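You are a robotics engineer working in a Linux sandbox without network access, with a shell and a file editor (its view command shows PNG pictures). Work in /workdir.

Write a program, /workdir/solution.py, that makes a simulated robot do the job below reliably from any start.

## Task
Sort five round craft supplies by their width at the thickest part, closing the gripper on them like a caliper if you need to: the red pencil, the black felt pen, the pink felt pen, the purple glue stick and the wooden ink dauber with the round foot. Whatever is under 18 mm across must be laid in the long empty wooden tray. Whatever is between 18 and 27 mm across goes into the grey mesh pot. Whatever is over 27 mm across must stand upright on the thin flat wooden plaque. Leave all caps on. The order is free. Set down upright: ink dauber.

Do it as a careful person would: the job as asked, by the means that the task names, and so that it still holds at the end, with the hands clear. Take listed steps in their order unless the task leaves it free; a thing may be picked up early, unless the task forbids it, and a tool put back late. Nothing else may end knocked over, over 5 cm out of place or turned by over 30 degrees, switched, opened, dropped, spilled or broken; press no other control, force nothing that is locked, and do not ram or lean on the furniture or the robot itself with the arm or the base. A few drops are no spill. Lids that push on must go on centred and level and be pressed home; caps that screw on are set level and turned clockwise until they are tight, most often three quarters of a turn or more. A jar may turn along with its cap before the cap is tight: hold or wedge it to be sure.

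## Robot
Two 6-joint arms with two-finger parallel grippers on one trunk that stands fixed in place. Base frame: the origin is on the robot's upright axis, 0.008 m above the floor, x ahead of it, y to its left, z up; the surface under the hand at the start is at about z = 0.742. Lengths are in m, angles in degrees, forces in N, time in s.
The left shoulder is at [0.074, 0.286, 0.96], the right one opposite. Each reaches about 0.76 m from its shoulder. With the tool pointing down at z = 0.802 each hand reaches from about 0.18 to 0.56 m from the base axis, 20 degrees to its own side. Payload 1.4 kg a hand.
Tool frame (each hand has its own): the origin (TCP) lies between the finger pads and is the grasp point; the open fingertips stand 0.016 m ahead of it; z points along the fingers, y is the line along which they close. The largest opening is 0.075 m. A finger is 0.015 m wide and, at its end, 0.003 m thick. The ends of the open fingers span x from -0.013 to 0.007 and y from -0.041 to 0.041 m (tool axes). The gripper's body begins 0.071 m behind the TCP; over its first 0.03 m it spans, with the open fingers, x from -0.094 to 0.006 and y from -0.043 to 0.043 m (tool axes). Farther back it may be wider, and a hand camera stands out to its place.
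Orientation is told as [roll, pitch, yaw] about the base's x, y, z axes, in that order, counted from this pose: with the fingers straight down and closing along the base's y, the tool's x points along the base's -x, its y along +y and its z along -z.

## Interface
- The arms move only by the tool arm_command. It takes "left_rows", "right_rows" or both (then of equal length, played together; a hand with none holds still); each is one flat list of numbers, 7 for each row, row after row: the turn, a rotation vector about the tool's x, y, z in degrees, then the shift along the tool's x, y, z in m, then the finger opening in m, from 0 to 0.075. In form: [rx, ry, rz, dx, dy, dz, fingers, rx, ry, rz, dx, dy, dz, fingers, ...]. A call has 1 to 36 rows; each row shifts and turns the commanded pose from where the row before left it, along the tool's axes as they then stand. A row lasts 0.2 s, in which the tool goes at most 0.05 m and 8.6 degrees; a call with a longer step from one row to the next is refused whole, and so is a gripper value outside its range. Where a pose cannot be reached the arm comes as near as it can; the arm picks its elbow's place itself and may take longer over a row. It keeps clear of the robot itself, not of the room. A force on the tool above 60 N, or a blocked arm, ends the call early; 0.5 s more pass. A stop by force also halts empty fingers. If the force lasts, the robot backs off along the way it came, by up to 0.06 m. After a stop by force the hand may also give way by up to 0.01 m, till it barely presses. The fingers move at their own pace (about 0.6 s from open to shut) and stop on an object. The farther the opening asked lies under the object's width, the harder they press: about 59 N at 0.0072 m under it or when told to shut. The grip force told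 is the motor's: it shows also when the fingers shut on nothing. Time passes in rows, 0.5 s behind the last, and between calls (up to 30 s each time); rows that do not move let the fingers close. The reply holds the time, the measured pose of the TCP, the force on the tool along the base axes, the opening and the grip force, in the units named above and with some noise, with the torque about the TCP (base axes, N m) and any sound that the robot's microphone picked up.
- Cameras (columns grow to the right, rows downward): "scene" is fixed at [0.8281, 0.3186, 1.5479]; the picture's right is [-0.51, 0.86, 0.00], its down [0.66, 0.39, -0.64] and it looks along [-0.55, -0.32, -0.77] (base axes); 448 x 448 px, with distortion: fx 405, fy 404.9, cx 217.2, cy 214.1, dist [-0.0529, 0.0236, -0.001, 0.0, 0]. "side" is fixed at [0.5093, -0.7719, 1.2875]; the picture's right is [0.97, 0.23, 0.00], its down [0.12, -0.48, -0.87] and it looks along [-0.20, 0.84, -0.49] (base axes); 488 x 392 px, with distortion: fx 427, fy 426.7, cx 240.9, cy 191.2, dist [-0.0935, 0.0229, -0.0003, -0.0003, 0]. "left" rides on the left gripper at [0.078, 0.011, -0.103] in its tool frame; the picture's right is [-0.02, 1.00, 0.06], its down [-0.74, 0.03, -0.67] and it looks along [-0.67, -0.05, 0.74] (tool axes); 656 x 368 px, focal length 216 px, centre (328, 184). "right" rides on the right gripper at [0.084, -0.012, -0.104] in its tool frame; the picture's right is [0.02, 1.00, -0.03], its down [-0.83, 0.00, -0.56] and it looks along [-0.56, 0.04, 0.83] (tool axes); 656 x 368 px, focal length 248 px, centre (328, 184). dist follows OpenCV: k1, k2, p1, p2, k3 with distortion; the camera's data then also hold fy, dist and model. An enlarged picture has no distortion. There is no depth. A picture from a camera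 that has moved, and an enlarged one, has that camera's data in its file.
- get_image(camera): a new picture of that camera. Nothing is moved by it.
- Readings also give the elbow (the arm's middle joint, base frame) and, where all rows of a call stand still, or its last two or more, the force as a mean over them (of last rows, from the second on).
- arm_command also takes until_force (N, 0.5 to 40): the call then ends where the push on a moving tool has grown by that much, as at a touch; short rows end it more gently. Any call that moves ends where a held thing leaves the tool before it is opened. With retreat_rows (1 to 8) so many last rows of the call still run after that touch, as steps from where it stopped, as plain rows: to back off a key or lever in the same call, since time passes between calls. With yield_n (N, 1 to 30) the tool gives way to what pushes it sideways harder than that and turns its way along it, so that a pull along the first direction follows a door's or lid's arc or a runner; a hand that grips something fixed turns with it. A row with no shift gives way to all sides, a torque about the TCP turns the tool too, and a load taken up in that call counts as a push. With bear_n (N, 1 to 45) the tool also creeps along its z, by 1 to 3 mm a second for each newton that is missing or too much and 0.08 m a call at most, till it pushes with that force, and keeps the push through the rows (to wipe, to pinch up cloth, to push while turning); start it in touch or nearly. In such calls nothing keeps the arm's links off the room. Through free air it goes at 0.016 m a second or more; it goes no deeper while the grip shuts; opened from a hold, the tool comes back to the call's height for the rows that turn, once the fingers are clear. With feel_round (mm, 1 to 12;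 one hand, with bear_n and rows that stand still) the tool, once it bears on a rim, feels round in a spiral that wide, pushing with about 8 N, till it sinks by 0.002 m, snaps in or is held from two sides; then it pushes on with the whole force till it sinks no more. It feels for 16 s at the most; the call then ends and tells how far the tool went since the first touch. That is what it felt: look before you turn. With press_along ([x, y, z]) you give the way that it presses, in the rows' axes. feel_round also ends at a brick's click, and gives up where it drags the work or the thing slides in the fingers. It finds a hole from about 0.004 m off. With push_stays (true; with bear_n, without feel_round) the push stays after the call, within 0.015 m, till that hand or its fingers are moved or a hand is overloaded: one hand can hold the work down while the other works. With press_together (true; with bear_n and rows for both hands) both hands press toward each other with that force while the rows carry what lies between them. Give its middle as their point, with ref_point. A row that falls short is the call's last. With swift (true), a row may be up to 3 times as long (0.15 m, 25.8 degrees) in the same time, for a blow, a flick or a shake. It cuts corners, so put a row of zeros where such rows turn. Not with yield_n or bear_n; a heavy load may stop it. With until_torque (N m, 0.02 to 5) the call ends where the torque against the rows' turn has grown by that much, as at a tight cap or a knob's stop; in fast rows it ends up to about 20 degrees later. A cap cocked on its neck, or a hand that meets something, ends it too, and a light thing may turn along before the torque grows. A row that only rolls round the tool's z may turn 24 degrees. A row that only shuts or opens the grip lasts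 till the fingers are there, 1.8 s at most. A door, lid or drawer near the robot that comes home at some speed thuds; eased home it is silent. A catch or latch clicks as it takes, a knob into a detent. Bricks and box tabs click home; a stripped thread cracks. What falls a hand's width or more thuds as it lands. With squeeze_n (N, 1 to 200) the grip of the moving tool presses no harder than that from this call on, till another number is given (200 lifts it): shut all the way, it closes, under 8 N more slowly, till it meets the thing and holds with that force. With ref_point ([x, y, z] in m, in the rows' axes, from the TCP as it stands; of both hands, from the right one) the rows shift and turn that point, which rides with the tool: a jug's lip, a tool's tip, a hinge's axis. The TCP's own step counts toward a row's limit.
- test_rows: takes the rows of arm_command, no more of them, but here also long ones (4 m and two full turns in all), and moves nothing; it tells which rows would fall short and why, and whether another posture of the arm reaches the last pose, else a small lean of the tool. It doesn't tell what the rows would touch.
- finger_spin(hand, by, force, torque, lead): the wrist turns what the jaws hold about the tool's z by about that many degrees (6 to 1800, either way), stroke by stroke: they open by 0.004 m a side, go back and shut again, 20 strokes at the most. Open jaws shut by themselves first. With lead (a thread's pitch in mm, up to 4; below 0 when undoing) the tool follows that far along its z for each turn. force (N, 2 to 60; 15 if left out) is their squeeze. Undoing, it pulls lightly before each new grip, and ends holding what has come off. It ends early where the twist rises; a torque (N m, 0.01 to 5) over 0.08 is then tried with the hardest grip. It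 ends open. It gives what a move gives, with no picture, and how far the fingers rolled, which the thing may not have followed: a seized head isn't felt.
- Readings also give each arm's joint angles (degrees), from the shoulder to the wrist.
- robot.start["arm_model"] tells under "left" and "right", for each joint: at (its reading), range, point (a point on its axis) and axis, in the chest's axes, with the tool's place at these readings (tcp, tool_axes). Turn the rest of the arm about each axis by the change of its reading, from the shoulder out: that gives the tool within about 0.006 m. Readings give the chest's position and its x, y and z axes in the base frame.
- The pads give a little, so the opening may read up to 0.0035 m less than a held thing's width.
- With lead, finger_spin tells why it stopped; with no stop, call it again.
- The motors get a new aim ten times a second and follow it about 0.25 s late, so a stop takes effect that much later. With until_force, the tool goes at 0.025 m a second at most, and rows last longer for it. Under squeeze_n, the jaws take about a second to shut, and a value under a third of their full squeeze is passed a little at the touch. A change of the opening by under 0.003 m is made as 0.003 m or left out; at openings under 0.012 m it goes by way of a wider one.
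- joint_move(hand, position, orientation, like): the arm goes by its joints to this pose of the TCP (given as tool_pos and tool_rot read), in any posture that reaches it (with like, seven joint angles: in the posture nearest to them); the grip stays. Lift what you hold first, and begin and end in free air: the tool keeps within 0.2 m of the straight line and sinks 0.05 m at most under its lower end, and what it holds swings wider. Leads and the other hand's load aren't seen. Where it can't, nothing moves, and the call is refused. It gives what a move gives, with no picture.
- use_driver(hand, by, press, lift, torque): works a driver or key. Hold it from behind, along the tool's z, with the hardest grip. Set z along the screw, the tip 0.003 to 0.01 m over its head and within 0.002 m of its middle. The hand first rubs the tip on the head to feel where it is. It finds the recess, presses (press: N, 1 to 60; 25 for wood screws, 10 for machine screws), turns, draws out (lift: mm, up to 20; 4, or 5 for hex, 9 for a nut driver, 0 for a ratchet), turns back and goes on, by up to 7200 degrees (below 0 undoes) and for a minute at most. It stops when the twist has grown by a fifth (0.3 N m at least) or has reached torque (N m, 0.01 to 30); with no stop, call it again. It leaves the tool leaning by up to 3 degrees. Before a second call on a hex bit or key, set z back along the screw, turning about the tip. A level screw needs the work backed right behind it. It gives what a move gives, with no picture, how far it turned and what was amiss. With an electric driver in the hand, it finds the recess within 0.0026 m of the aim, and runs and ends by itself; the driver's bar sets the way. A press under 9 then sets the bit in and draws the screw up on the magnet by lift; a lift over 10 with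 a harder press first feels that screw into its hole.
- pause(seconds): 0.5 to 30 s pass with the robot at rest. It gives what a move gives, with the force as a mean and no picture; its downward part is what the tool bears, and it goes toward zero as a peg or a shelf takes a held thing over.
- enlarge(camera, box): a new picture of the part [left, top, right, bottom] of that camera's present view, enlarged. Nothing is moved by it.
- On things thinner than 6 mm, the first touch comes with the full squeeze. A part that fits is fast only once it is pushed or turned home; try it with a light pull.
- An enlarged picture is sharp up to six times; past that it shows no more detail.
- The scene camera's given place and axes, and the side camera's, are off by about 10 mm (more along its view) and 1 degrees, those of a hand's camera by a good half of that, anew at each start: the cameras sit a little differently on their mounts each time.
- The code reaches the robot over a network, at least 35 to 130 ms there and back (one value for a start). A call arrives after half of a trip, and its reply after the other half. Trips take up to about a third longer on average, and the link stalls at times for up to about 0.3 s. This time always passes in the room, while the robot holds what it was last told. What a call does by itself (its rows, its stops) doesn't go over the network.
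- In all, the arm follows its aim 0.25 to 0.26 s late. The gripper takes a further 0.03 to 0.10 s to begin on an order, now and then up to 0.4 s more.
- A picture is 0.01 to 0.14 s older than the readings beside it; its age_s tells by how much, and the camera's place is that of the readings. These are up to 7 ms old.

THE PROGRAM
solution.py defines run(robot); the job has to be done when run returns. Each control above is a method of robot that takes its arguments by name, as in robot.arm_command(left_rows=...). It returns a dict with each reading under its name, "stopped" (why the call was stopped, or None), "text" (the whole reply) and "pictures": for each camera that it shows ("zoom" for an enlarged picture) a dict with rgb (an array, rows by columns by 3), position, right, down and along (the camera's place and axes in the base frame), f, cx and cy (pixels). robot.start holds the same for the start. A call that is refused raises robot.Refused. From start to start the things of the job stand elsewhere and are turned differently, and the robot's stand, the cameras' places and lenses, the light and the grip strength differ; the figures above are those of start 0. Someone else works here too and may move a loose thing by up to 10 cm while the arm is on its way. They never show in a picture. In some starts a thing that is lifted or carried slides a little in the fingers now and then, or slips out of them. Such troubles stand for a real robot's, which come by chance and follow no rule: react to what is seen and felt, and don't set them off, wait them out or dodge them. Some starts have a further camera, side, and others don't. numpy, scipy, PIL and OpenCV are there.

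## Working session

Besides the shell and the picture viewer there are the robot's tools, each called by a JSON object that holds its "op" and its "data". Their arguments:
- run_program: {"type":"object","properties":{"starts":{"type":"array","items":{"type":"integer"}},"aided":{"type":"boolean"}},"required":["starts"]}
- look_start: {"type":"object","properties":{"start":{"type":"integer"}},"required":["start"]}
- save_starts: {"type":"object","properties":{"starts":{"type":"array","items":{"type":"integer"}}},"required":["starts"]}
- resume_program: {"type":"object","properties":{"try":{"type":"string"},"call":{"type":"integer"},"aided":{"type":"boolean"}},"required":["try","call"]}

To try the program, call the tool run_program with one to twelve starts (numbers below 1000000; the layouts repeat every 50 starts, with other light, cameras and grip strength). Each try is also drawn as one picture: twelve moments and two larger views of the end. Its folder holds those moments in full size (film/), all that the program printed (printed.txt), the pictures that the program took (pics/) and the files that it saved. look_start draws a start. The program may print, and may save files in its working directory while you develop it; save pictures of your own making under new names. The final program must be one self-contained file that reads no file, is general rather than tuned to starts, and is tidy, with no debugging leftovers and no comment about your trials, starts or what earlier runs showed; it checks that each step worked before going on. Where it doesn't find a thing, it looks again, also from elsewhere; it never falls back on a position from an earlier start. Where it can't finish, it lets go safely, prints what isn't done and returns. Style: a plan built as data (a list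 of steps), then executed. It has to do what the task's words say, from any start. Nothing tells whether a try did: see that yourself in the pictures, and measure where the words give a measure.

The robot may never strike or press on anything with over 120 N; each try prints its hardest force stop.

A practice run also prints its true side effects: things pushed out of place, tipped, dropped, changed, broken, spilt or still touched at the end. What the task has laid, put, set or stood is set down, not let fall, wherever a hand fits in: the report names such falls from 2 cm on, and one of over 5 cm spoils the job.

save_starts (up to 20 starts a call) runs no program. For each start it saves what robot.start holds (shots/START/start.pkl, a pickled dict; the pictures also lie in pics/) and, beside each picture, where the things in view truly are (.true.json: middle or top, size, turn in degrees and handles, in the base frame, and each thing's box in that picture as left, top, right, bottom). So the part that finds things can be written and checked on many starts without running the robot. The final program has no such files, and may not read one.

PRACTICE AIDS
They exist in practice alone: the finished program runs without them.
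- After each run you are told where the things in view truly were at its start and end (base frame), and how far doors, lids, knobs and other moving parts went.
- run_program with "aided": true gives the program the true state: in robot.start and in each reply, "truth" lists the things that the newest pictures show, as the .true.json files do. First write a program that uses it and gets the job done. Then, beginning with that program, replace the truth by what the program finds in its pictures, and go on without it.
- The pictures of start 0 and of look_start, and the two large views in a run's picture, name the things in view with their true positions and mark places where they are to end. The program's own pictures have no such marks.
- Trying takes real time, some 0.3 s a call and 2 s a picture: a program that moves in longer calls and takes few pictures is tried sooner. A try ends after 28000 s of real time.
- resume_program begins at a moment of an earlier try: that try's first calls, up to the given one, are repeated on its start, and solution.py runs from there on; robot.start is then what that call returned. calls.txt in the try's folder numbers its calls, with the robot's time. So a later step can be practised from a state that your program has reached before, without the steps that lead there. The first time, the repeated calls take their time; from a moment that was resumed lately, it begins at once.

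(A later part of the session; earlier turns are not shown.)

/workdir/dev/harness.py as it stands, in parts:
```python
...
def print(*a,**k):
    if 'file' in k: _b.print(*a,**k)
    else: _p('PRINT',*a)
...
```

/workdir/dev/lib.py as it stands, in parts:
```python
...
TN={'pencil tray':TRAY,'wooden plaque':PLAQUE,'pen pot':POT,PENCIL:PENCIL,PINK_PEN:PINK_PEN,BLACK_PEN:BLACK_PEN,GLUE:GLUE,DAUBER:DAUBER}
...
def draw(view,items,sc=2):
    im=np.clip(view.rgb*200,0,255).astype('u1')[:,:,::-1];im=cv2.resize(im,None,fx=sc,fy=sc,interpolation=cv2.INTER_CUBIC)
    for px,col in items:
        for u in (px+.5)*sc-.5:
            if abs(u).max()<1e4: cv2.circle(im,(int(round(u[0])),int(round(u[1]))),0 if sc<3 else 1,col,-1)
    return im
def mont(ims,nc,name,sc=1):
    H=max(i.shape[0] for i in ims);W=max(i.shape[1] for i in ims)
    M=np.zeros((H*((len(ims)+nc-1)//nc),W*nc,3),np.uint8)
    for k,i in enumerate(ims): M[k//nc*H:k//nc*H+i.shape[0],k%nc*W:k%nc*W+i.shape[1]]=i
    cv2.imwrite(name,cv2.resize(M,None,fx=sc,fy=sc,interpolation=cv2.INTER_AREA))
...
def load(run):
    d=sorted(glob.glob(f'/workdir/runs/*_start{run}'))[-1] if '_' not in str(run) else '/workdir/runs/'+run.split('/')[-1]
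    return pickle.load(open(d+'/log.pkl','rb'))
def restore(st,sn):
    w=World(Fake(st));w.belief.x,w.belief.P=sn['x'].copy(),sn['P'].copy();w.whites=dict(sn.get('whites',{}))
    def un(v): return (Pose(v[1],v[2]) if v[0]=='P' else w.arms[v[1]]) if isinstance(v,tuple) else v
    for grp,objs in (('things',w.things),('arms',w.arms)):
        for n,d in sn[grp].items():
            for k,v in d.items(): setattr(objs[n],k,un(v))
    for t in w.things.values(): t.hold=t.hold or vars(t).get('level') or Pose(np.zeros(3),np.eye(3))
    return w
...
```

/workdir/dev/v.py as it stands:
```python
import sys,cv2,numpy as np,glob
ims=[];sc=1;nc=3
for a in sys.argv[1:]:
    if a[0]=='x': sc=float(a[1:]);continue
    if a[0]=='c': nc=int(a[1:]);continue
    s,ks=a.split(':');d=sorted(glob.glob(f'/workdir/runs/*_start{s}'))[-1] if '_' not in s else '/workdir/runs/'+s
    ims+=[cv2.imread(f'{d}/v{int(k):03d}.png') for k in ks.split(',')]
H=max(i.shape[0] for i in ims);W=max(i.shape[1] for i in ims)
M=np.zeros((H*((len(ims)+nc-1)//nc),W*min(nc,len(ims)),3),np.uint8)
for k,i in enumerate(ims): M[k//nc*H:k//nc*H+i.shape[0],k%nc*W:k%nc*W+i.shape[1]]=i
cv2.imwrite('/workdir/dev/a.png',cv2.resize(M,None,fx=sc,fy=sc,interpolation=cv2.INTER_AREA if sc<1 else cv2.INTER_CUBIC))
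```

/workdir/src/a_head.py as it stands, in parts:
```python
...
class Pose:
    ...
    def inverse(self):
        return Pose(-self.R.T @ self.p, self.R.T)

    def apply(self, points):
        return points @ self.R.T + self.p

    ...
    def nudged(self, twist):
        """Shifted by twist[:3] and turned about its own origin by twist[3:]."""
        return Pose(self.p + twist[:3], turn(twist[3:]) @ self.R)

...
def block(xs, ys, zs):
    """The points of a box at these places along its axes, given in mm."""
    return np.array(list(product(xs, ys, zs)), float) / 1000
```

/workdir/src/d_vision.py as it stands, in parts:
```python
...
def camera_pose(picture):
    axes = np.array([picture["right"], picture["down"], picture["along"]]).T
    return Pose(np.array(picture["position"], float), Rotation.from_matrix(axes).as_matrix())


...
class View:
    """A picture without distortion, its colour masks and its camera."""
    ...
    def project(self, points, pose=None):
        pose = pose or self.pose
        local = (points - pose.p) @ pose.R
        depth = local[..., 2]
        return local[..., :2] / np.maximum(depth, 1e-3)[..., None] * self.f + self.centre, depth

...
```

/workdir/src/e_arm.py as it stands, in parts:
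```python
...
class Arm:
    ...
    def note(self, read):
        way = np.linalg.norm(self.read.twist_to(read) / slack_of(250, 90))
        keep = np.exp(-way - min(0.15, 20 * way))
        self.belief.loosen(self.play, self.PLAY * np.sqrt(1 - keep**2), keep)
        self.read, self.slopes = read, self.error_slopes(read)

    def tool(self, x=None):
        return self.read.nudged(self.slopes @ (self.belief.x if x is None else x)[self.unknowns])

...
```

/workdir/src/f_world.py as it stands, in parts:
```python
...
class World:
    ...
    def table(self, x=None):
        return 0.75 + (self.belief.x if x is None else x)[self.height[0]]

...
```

View /workdir/runs/014_start33/film.png

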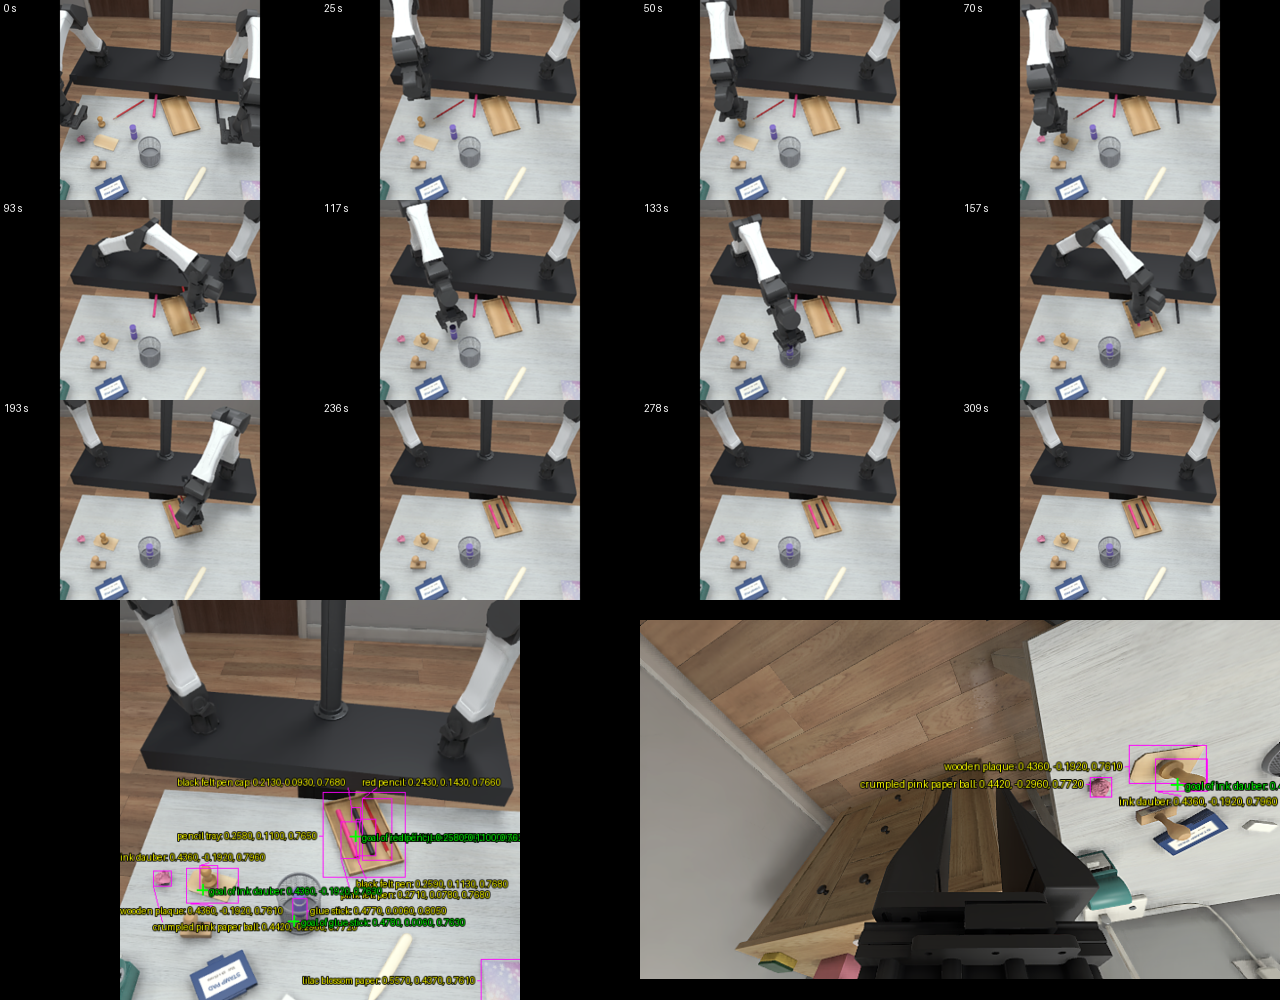

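```bash
cd /workdir && grep -n "HELD" runs/014_start33/out.txt | grep -o "red [^|]*HELD[^|]*"; awk '/STEP survey cpu 18/{f=1} f' runs/014_start33/out.txt | cut -c1-220 | grep -v "^    #" | head -50; export OMP_NUM_THREADS=1; python dev/v.py 33:17,19,31,45,47,48 x0.7 c2
```

```text
red -3,2,-5 HELD tilt 90/0 foot 0.784 in -0.6,0.2,14.0 
red -2,3,-5 HELD tilt 89/40 foot 0.768 in -0.6,0.2,14.0 
red 10,6,-2 HELD tilt 91/37 foot 0.758 in -13.7,-0.8,11.6 
red 10,5,-2 HELD tilt 87/30 foot 0.759 in -13.9,-1.1,11.4 
red 2,3,-5 HELD tilt 92/4 foot 0.793 in -0.3,0.2,9.5 
red 2,3,-4 HELD tilt 91/5 foot 0.791 in -0.3,0.2,9.7 
red 1,3,-5 HELD tilt 89/6 foot 0.78 in -0.4,0.4,9.8 
red 1,4,-5 HELD tilt 89/5 foot 0.762 in -0.4,0.5,9.9 
STEP survey cpu 18
  [45] scene 1.2s tray:81/83 pink:69/100 red:100/81 blac:100/100 plaq:98/86 ink:100/100 pot:80/100 ?tray[90] ?pink[83,63] ?glue[] ?pot[79,35] inpot 11.7,91.4
       err table 0.7564 pink 2,4,-2 | red 1,4,-5 | blac 1,4,-2 | ink 3,2,-4
  [46] side 0.1s blac:93/55 ink:100/100 plaq:99/84 pot:97/29 tray:100/84 pink:91/54 ?glue[] inpot 0.8,24.6
       err table 0.7563 pink 2,4,-2 | red 1,4,-5 | blac 1,4,-3 | ink 3,2,-4
  [47] left 0.2s tray:90/72 blac:100/100 plaq:88/80 ink:100/100 pink:93/100 red:100/78 ?glue[] inpot 0.0,0.0
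       err table 0.7563 tray 0,4,-3 | pink 2,4,-2 | red 1,4,-5 | blac 1,4,-3 | ink 3,2,-4 | pot 2,2,-3
  [48] right 0.1s tray:94/83 pink:81/100 GATE red:45/56! blac:98/100 plaq:93/64 ?glue[] inpot 0.0,0.6
       err table 0.7564 pink 2,4,-2 | red 1,4,-5 | blac 1,4,-2 | plaq 2,1,-2 | ink 3,2,-4 | pot 2,2,-3
  [49] left 0.2s tray:92/56 pink:93/66 blac:100/73 plaq:99/54 ink:99/100 red:84/57 pot:90/65 ?glue[] inpot 15.5,95.3
       err table 0.7566 tray 0,4,-3 | pink 2,4,-2 | red 1,4,-4 | blac 1,4,-2 | plaq 3,1,-2 | ink 3,2,-4 | pot 2,2,-3
STEP pick red pencil cpu 21
  approach right 230,140,776 yaw 24 tilt -0 open 18 dip 20 cost 1.8
  [50] right 0.2s tray:92/71 pink:80/100 red:100/79 blac:100/100 plaq:95/44 pot:91/100 inpot 19.5,133.4
       err table 0.7566 tray 0,3,-3 | pink 2,4,-2 | red 1,4,-4 | blac 1,4,-2 | plaq 3,2,-2 | ink 3,2,-4 | pot 3,2,-3
  [51] right 0.2s tray:100/58 pink:99/100 red:100/77 blac:98/66 pot:82/68 inpot 21.4,123.1
       err table 0.7566 tray 1,3,-3 | pink 2,4,-2 | red 1,4,-4 | blac 1,4,-2 | ink 3,2,-4 | pot 3,2,-3
  [52] right 0.1s tray:100/42 pink:99/100 red:100/69 blac:98/62 pot:79/53 inpot 15.6,88.5
       err table 0.7566 tray 1,3,-3 | pink 1,4,-2 | red 1,4,-4 | blac 1,3,-2 | ink 3,2,-4 | pot 3,2,-3
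  -> True -0.9,-0.7,0.2,0.2,0.0,-0.1
STEP measure red pencil cpu 22
PRINT red pencil: 7.6 mm across, belongs to the tray
STEP lift red pencil cpu 22
  [53] right 0.2s tray:98/51 pink:94/100 red:100/45 blac:100/90 pot:82/76 inpot 23.0,147.6
       err table 0.7566 tray 2,3,-3 | pink 2,3,-2 | red 2,3,-5 HELD tilt 92/4 foot 0.793 in -0.3,0.2,9.5 | blac 2,2,-2 | ink 3,2,-4 | pot 2,2,-3
STEP place red pencil cpu 22
  approach right 244,146,772 yaw 24 tilt 3 open 16 dip 12 cost 0.4
  [54] right 0.2s tray:99/48 pink:98/100 red:100/44 blac:100/89 pot:78/80 inpot 23.4,145.0
       err table 0.7566 tray 1,3,-3 | pink 2,3,-2 | red 2,3,-4 HELD tilt 91/5 foot 0.791 in -0.3,0.2,9.7 | blac 3,2,-2 | ink 2,2,-4 | pot 3,2,-3
  [55] right 0.2s tray:99/46 pink:97/100 red:100/45 blac:99/93 pot:84/70 inpot 21.8,133.7
       err table 0.7567 tray 1,3,-3 | pink 2,3,-2 | red 1,3,-5 HELD tilt 89/6 foot 0.78 in -0.4,0.4,9.8 | blac 3,3,-2 | ink 2,2,-4 | pot 3,2,-3
  [56] right 0.2s tray:100/44 pink:100/100 red:100/44 blac:99/84 pot:81/56 inpot 17.5,101.0
       err table 0.7567 tray 1,3,-3 | pink 2,3,-2 | red 1,4,-5 HELD tilt 89/5 foot 0.762 in -0.4,0.5,9.9 | blac 3,3,-2 | ink 2,2,-4 | pot 3,2,-3
  -> True -0.8,0.8,2.4,0.2,0.0,0.0
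STEP check red pencil cpu 23
  [57] right 0.2s tray:99/52 pink:81/100 blac:100/100 pot:86/100 red:100/85 inpot 20.7,139.0
       err table 0.7566 tray -0,4,-3 | pink 2,6,-2 | red 0,5,-3 | blac 3,5,-2 | ink 2,2,-4 | pot 3,2,-3
STEP survey cpu 23
  [58] scene 0.3s tray:90/82 pink:71/100 red:100/94 blac:100/100 plaq:98/86 ink:100/100 pot:80/100 ?pink[81,70] ?glue[] ?pot[79,79] inpot 11.7,91.4
       err table 0.7565 tray 1,4,-3 | pink 2,5,-2 | red -0,4,-3 | blac 3,5,-2 | plaq 1,1,-2 | ink 4,2,-4
  [59] side 0.2s blac:84/54 ink:100/100 plaq:100/83 tray:98/86 pink:91/52 ?glue[] ?pot[] inpot 0.0,17.9
       err table 0.7565 tray 1,4,-3 | pink 2,5,-2 | red -0,4,-3 | blac 3,5,-2 | plaq 2,1,-2 | ink 3,2,-4
  [60] left 0.3s tray:92/71 blac:100/100 plaq:92/80 ink:98/100 pink:96/100 red:100/87 ?glue[] ?pot[19,18] inpot 0.0,0.0
       err table 0.7565 tray 0,4,-3 | pink 2,5,-2 | red 0,4,-3 | blac 3,5,-2 | ink 3,2,-4 | pot 3,2,-3
  [61] right 0.2s tray:95/82 pink:81/100 red:97/83 blac:99/100 plaq:90/66 ?glue[] ?pot[] inpot 0.0,0.5
       err table 0.7566 tray 1,4,-3 | pink 2,4,-2 | red 1,4,-3 | blac 2,5,-2 | plaq 2,1,-2 | ink 3,2,-4 | pot 2,2,-3
  [62] left 0.2s tray:90/54 pink:97/64 red:98/64 blac:100/70 plaq:100/53 ink:99/100 pot:85/65 ?glue[] inpot 15.4,97.0
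       err table 0.7566 tray 0,4,-3 | pink 2,4,-2 | red 1,4,-3 | blac 2,5,-2 | plaq 3,1,-2 | ink 3,2,-4 | pot 3,3,-3
STEP let_go cpu 24
PRINT All five supplies are sorted.
```

View /workdir/dev/a.png

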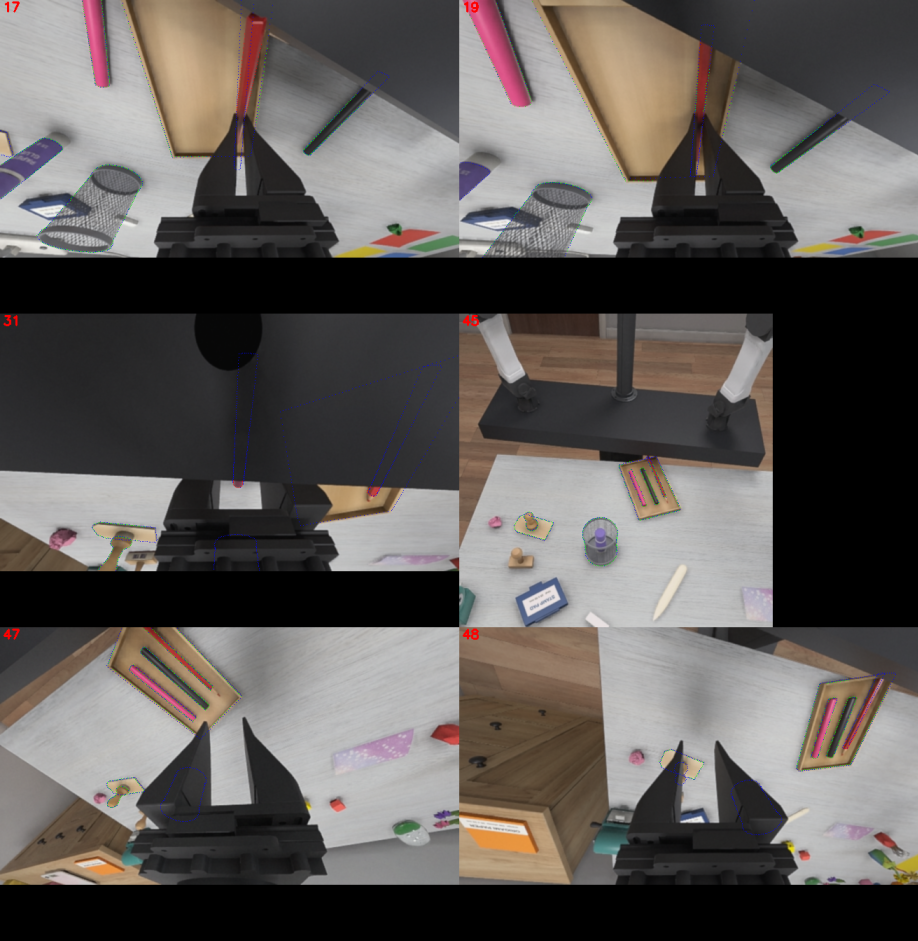

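```bash
cd /workdir && cat dev/lib.py dev/bar.py; grep -o "\(pink\|blac\) [^|]*HELD[^|]*" runs/014_start33/out.txt runs/014_start28/out.txt runs/014_start31/out.txt
```

```text
import glob,pickle,json,sys
for f in sorted(glob.glob('/workdir/src/*.py')): exec(compile(open(f).read(),f,'exec'))
np.set_printoptions(suppress=True,precision=1,linewidth=200)
TN={'pencil tray':TRAY,'wooden plaque':PLAQUE,'pen pot':POT,PENCIL:PENCIL,PINK_PEN:PINK_PEN,BLACK_PEN:BLACK_PEN,GLUE:GLUE,DAUBER:DAUBER}
def truth_list(s):
    return [t for f in glob.glob(f'/workdir/shots/{s}/pics/*.true.json') for t in json.load(open(f))['things']]
def true_shapes(L):
    T={t['name']:t for t in L if 'centre' in t and 'size' in t}; tops={t['name']:t for t in L if 'top' in t}
    z=np.mean([T[PENCIL]['foot_top_z'][0],T['pencil tray']['centre'][2]-.006,T[DAUBER]['centre'][2]-.0325,T[PINK_PEN]['centre'][2]-.0062,T[PINK_PEN]['foot_top_z'][1]-.0124,T[PENCIL]['centre'][2]-.0036,T[PENCIL]['foot_top_z'][1]-.0072])
    S={}
    for n,k in TN.items():
        if n not in T:
            t=tops[n];S[k]=Shape(KINDS[k].parts,Pose(np.r_[t['top'][:2],z],np.eye(3)),np.array([(t['size'][0]/.052*.075)/.08]*2+[1]));continue
        t=T[n];K=KINDS[k];spot=np.r_[t['centre'][:2],z];yaw=t['yaw']*DEG;st=np.ones(3)
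        if 'felt' in n: yaw-=np.pi/2;spot=spot+.0031*np.array([np.cos(yaw),np.sin(yaw),0])
        if k==PLAQUE: yaw+=np.pi
        if k==GLUE: st[:]=t['size'][2]/.0787
        if k==POT: st=np.array(t['size'])/[.08,.08,.099]
        S[k]=Shape(K.parts,resting_pose(K,K.postures[0],spot,yaw,st),st)
    return z,S
def draw(view,items,sc=2):
    im=np.clip(view.rgb*200,0,255).astype('u1')[:,:,::-1];im=cv2.resize(im,None,fx=sc,fy=sc,interpolation=cv2.INTER_CUBIC)
    for px,col in items:
        for u in (px+.5)*sc-.5:
            if abs(u).max()<1e4: cv2.circle(im,(int(round(u[0])),int(round(u[1]))),0 if sc<3 else 1,col,-1)
    return im
def mont(ims,nc,name,sc=1):
    H=max(i.shape[0] for i in ims);W=max(i.shape[1] for i in ims)
    M=np.zeros((H*((len(ims)+nc-1)//nc),W*nc,3),np.uint8)
    for k,i in enumerate(ims): M[k//nc*H:k//nc*H+i.shape[0],k%nc*W:k%nc*W+i.shape[1]]=i
    cv2.imwrite(name,cv2.resize(M,None,fx=sc,fy=sc,interpolation=cv2.INTER_AREA))
def rd(r,h): return Pose(np.array(r[h+'_tool_pos']),Rotation.from_euler('xyz',r[h+'_tool_rot'],degrees=True).as_matrix()@FINGERS_DOWN)
class Fake:
    Refused=KeyError
    def __init__(s,st): s.start=st
def load(run):
    d=sorted(glob.glob(f'/workdir/runs/*_start{run}'))[-1] if '_' not in str(run) else '/workdir/runs/'+run.split('/')[-1]
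    return pickle.load(open(d+'/log.pkl','rb'))
def restore(st,sn):
    w=World(Fake(st));w.belief.x,w.belief.P=sn['x'].copy(),sn['P'].copy();w.whites=dict(sn.get('whites',{}))
    def un(v): return (Pose(v[1],v[2]) if v[0]=='P' else w.arms[v[1]]) if isinstance(v,tuple) else v
    for grp,objs in (('things',w.things),('arms',w.arms)):
        for n,d in sn[grp].items():
            for k,v in d.items(): setattr(objs[n],k,un(v))
    for t in w.things.values(): t.hold=t.hold or vars(t).get('level') or Pose(np.zeros(3),np.eye(3))
    return w
def pic(e): return {**e[1],'rgb':cv2.imdecode(e[1]['rgb'],1)}
def after(st,log,k):
    "world after picture k, and its view"
    w=restore(st,log[k][2]);return w,w.digest(log[k][0],pic(log[k]))
def crop(v,t,ims,r=None,size=200):
    c,d=v.project(t.middle);r=r or int(max(t.length*.75*v.f/d,20))
    return [cv2.resize(cv2.getRectSubPix(np.ascontiguousarray(i),(2*r,2*r),tuple(map(float,c.round()+.5))),(size,size),interpolation=cv2.INTER_CUBIC) for i in ims]
def g3(m): return np.repeat((np.clip(m,0,1)*255).astype('u1')[...,None],3,2)
def rgb8(v): return np.clip(v.rgb*190,0,255).astype('u1')[:,:,::-1]
import sys; sys.path.insert(0,'dev')
from pnp0 import *
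np.set_printoptions(precision=3)
obs={'top front right':{0:(111,112),7:(28,147),20:(141,163),21:(144,176),28:(29,167),25:(98,130),15:(118,153)},
'bot front right':{7:(35,167),20:(143,181),21:(148,198),28:(35,188),25:(102,151),15:(121,175)},
'top front left':{0:(413,232),28:(419,199),19:(333,123),16:(343,133),3:(275,105),12:(390,141)},
'bot front left':{0:(408,250),28:(414,221),19:(330,140),16:(341,150),3:(274,123),12:(387,163)}}
for k,o in obs.items():
    A_=np.zeros((3,3));b=np.zeros(3);Ls=[]
    for s,u in o.items():
        c=pickle.load(open(f'shots/{s}/start.pkl','rb'))['pictures']['scene']
        x,m,n,R,p,E=pnp(c,json.load(open(f'shots/{s}/pics/000_scene.true.json'))['things'])
        K=np.array([[c['f'],0,c['cx']],[0,c['fy'],c['cy']],[0,0,1]]);v=cv2.undistortPoints(np.array([[u]],float),K,c['dist'])[0,0]
        d=R@np.r_[v,1];d/=np.linalg.norm(d);M=np.eye(3)-np.outer(d,d);A_+=M;b+=M@p;Ls.append((M,p))
    X=np.linalg.solve(A_,b);print(k,X,np.array([np.linalg.norm(M@(X-p)) for M,p in Ls]))
st=[pickle.load(open(f'shots/{s}/start.pkl','rb')) for s in range(35)]
M=[]
for d in st:
    for h in('left','right'):
        R=rpy(d[h+'_tool_rot']);c=d['pictures'][h];M.append(np.r_[R.T@(c['position']-d[h+'_tool_pos']),R.T@c['along'],c['f']])
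M=np.array(M);print(M.min(0),M.mean(0),M.max(0),sep='\n')
print([ (d['left_tool_rot'],d['right_tool_rot']) for d in st[7:10]])
runs/014_start33/out.txt:pink 2,3,-5 HELD tilt 89/90 foot 0.79 in -1.8,0.0,10.6 
runs/014_start33/out.txt:pink 1,3,-3 HELD tilt 90/90 foot 0.808 in -1.5,0.1,10.8 
runs/014_start33/out.txt:pink 2,3,-4 HELD tilt 90/90 foot 0.785 in -1.7,-0.0,10.9 
runs/014_start33/out.txt:pink 2,3,-4 HELD tilt 89/90 foot 0.763 in -1.8,0.0,10.9 
runs/014_start33/out.txt:blac -0,3,-3 HELD tilt 90/91 foot 0.788 in 15.2,-0.3,17.5 
runs/014_start33/out.txt:blac 1,2,-3 HELD tilt 89/90 foot 0.804 in 15.2,-0.4,17.4 
runs/014_start33/out.txt:blac 1,2,-4 HELD tilt 89/90 foot 0.785 in 15.2,-0.4,17.4 
runs/014_start33/out.txt:blac 1,2,-3 HELD tilt 90/90 foot 0.762 in 15.2,-0.4,17.4 
runs/014_start28/out.txt:pink 1,4,-1 HELD tilt 90/90 foot 0.777 in 0.4,-0.3,13.2 
runs/014_start28/out.txt:pink 2,4,-4 HELD tilt 90/90 foot 0.787 in 0.7,-0.3,13.3 
runs/014_start28/out.txt:pink 2,3,-4 HELD tilt 90/90 foot 0.773 in 0.9,-0.2,13.4 
runs/014_start28/out.txt:pink 2,3,-4 HELD tilt 90/90 foot 0.75 in 0.8,-0.4,13.4 
runs/014_start28/out.txt:blac 3,3,-3 HELD tilt 89/91 foot 0.774 in 17.1,-0.1,15.2 
runs/014_start28/out.txt:blac 2,3,-3 HELD tilt 90/90 foot 0.791 in 17.1,-0.2,15.2 
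runs/014_start28/out.txt:blac 3,3,-2 HELD tilt 90/90 foot 0.77 in 17.1,-0.2,15.2 
runs/014_start28/out.txt:blac 2,4,-3 HELD tilt 90/90 foot 0.75 in 17.1,-0.2,15.2 
runs/014_start31/out.txt:blac -3,-1,-1 HELD tilt 90/89 foot 0.766 in -1.3,0.0,12.7 
runs/014_start31/out.txt:blac -1,-1,-1 HELD tilt 90/90 foot 0.786 in -1.3,0.3,12.8 
runs/014_start31/out.txt:blac -1,-1,-2 HELD tilt 90/90 foot 0.765 in -1.4,0.3,12.8 
runs/014_start31/out.txt:blac -2,-1,-1 HELD tilt 90/90 foot 0.743 in -1.4,0.2,12.7 
runs/014_start31/out.txt:pink -1,-1,1 HELD tilt 90/91 foot 0.77 in -0.6,0.0,11.7 
runs/014_start31/out.txt:pink -1,-2,1 HELD tilt 89/90 foot 0.778 in -0.6,0.1,11.8 
runs/014_start31/out.txt:pink -1,-2,0 HELD tilt 90/91 foot 0.765 in -0.6,0.1,11.8 
runs/014_start31/out.txt:pink -2,-2,1 HELD tilt 90/91 foot 0.743 in -0.5,0.1,11.8 
```

```bash
cd /workdir && export OMP_NUM_THREADS=1; python dev/bar.py 2>&1 | head -4; cat > dev/jump.py <<'E'
exec(open('/workdir/dev/lib.py').read())
for d in sys.argv[1:]:
    st,log=load(d);last={};out=[]
    for k,(cam,p,sn,T) in enumerate(log):
        for n,t in T.items():
            held=sn['things'][n]['carrier'] is not None
            c=np.array(t['centre'])
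            if held:
                w=restore(st,sn);a=w.things[n].carrier;a.note(camera_pose(p)@a.mount.inverse()) if cam==a.hand else 0
                c=a.tool().inverse().apply(c)
            if n in last and last[n][0]==held and np.linalg.norm(c-last[n][1])>(.0045 if held else .006): out.append(f"[{k}] {n} {'HELD' if held else ''} {((c-last[n][1])*1000).round()}")
            last[n]=(held,c)
    if out: print(d.split('/')[-1],*out,sep='  ')
E
python dev/jump.py runs/01[0-4]_start*
```

```text
top front right [ 0.192 -0.397  0.889] [0.007 0.021 0.014 0.039 0.009 0.034 0.015]
bot front right [ 0.178 -0.411  0.815] [0.017 0.013 0.034 0.012 0.031 0.012]
top front left [0.152 0.434 0.851] [0.017 0.013 0.061 0.019 0.028 0.011]
bot front left [0.149 0.445 0.783] [0.015 0.015 0.064 0.023 0.027 0.011]
010_start1  [9] ink dauber HELD [-3.  3. -2.]  [37] red pencil HELD [-5. -3. -3.]  [50] glue stick HELD [-4. -6.  0.]
010_start2  [16] black felt pen HELD [-2.  5.  2.]  [17] black felt pen HELD [ 4. -6. -3.]
010_start3  [40] red pencil HELD [-1. -5. -2.]
010_start4  [24] red pencil HELD [ 1. -5.  0.]
010_start5  [33] glue stick HELD [-3. -3.  8.]  [35] glue stick HELD [ 2.  3. -7.]
010_start6  [33] red pencil HELD [-5. -4. -1.]
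011_start12  [25] red pencil HELD [3. 2. 6.]  [26] red pencil HELD [-2. -0. -6.]
011_start5  [17] pink felt pen HELD [-5.  1.  3.]  [18] pink felt pen HELD [ 3. -2. -4.]  [25] glue stick HELD [-1. -3.  5.]
011_start6  [32] red pencil HELD [-5. -3.  1.]
011_start7  [16] black felt pen HELD [-1.  5.  0.]
011_start9  [32] red pencil HELD [-2.  6. -3.]
012_start12  [17] pink felt pen HELD [-5.  2. -1.]  [25] red pencil HELD [5. 1. 5.]  [26] red pencil HELD [-2. -1. -5.]  [33] black felt pen HELD [-2.  4.  2.]
012_start13  [41] glue stick HELD [ 2. -3. -3.]
012_start14  [32] red pencil HELD [-3. -4.  2.]
012_start15  [16] red pencil HELD [5. 3. 7.]  [17] red pencil HELD [-2.  0. -9.]  [24] black felt pen HELD [6. 7. 1.]  [25] black felt pen HELD [ 4.  0. -3.]  [40] pink felt pen HELD [ 8. 10. -1.]
012_start17  [16] red pencil HELD [ 4. -4. -0.]  [40] glue stick HELD [-1. -9. 10.]  [41] glue stick HELD [ 0.  6. -7.]  [42] glue stick HELD [-1.  1. -5.]
012_start18  [8] ink dauber HELD [ 2.  5. -2.]  [40] red pencil HELD [ 5. -6.  1.]  [41] red pencil HELD [-2.  1. -4.]
012_start19  [16] red pencil HELD [ 4. -2.  1.]
013_start21  [25] black felt pen HELD [ 3. -4. -2.]
013_start22  [40] glue stick HELD [-1. -4. -2.]
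013_start23  [16] red pencil HELD [ 4.  2. -1.]
013_start25  [41] red pencil HELD [ 4. -2. -3.]
013_start26  [40] red pencil HELD [ 2. -3. -3.]
014_start28  [16] red pencil HELD [ 8. -1. -0.]
014_start29  [24] red pencil HELD [-2. -3.  4.]  [25] red pencil HELD [ 1.  2. -4.]
014_start30  [16] black felt pen HELD [-3. -4.  1.]
014_start32  [16] red pencil HELD [ 4. -3.  2.]  [17] red pencil HELD [ 0.  1. -4.]  [33] pink felt pen HELD [ 1.  4. -3.]  [40] black felt pen HELD [ 4.  3. -0.]
014_start33  [17] red pencil HELD [ 2. -6.  7.]  [18] red pencil HELD [-1.  1. -6.]  [18] tray  [7. 5. 0.]  [19] tray  [4. 5. 0.]
014_start34  [9] ink dauber HELD [-3.  2.  5.]  [10] ink dauber HELD [ 1. -1. -6.]  [17] black felt pen HELD [ 2. -5. -1.]  [18] black felt pen HELD [ 2.  4. -3.]  [33] glue stick HELD [-3. -2.  7.]  [34] glue stick HELD [ 3.  2. -5.]  [41] red pencil HELD [-3.  2.  4.]  [42] red pencil HELD [ 3.  2. -4.]
014_start50  [16] black felt pen HELD [2. 4. 0.]
```

```bash
cd /workdir && export OMP_NUM_THREADS=1; cat > dev/jump2.py <<'E'
exec(open('/workdir/dev/lib.py').read())
for d in sys.argv[1:]:
    st,log=load(d)
    S={TN[t['name']]:np.array(t['centre']) for t in st.get('truth',[]) if 'centre' in t and t['name'] in TN}
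    F={}
    for e in log[:4]:
        for n,t in e[3].items(): F.setdefault(n,np.array(t['centre']))
    o=[(n,((F[n]-S[n])*1000).round()) for n in S if n in F and np.linalg.norm(F[n]-S[n])>.003]
    if o or not S: print(d,o,len(S))
E
python dev/jump2.py runs/01[0-4]_start*; grep -l "left the tool" runs/01*/out.txt; grep -h -o "> False.*" runs/01[1-4]*/out.txt | head; cat > dev/bar2.py <<'E'
exec(open('/workdir/dev/lib.py').read())
ims=[]
for run in ('33','28','27'):
  st,log=load(run);w=restore(st,log[-1][2])
  for cam in ('scene','side'):
    if cam not in st['pictures']: continue
    v=View(st['pictures'][cam],w.table());v.pose=v.told.nudged(w.belief.x[w.fixed[cam]])
    ys=range(-455,456,8)
    it=[(v.project(block((165,),ys,(z,)))[0],c) for z,c in((838,(0,255,0)),(780,(0,0,255)))]+[(v.project(block(range(-110,166,8),(-455,455),(z,)))[0],c) for z,c in((838,(0,255,0)),(780,(0,0,255)))]
    v.rgb=v.rgb**.5
    ims.append(draw(v,it,2)[:600])
mont(ims[:4],2,'/workdir/dev/a.png',.8)
E
python dev/bar2.py
```

```text
runs/010_start1/out.txt
runs/011_start12/out.txt
> False -2.7,3.0,93.8,0.6,0.6,-0.1
> False -2.8,1.4,94.3,0.4,0.7,0.2
> False -1.8,3.0,93.3,0.6,0.6,0.0
> False -0.8,0.3,93.1,0.6,0.5,0.1
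> False -6.5,-1.3,41.1,1.8,-15.6,0.1
```

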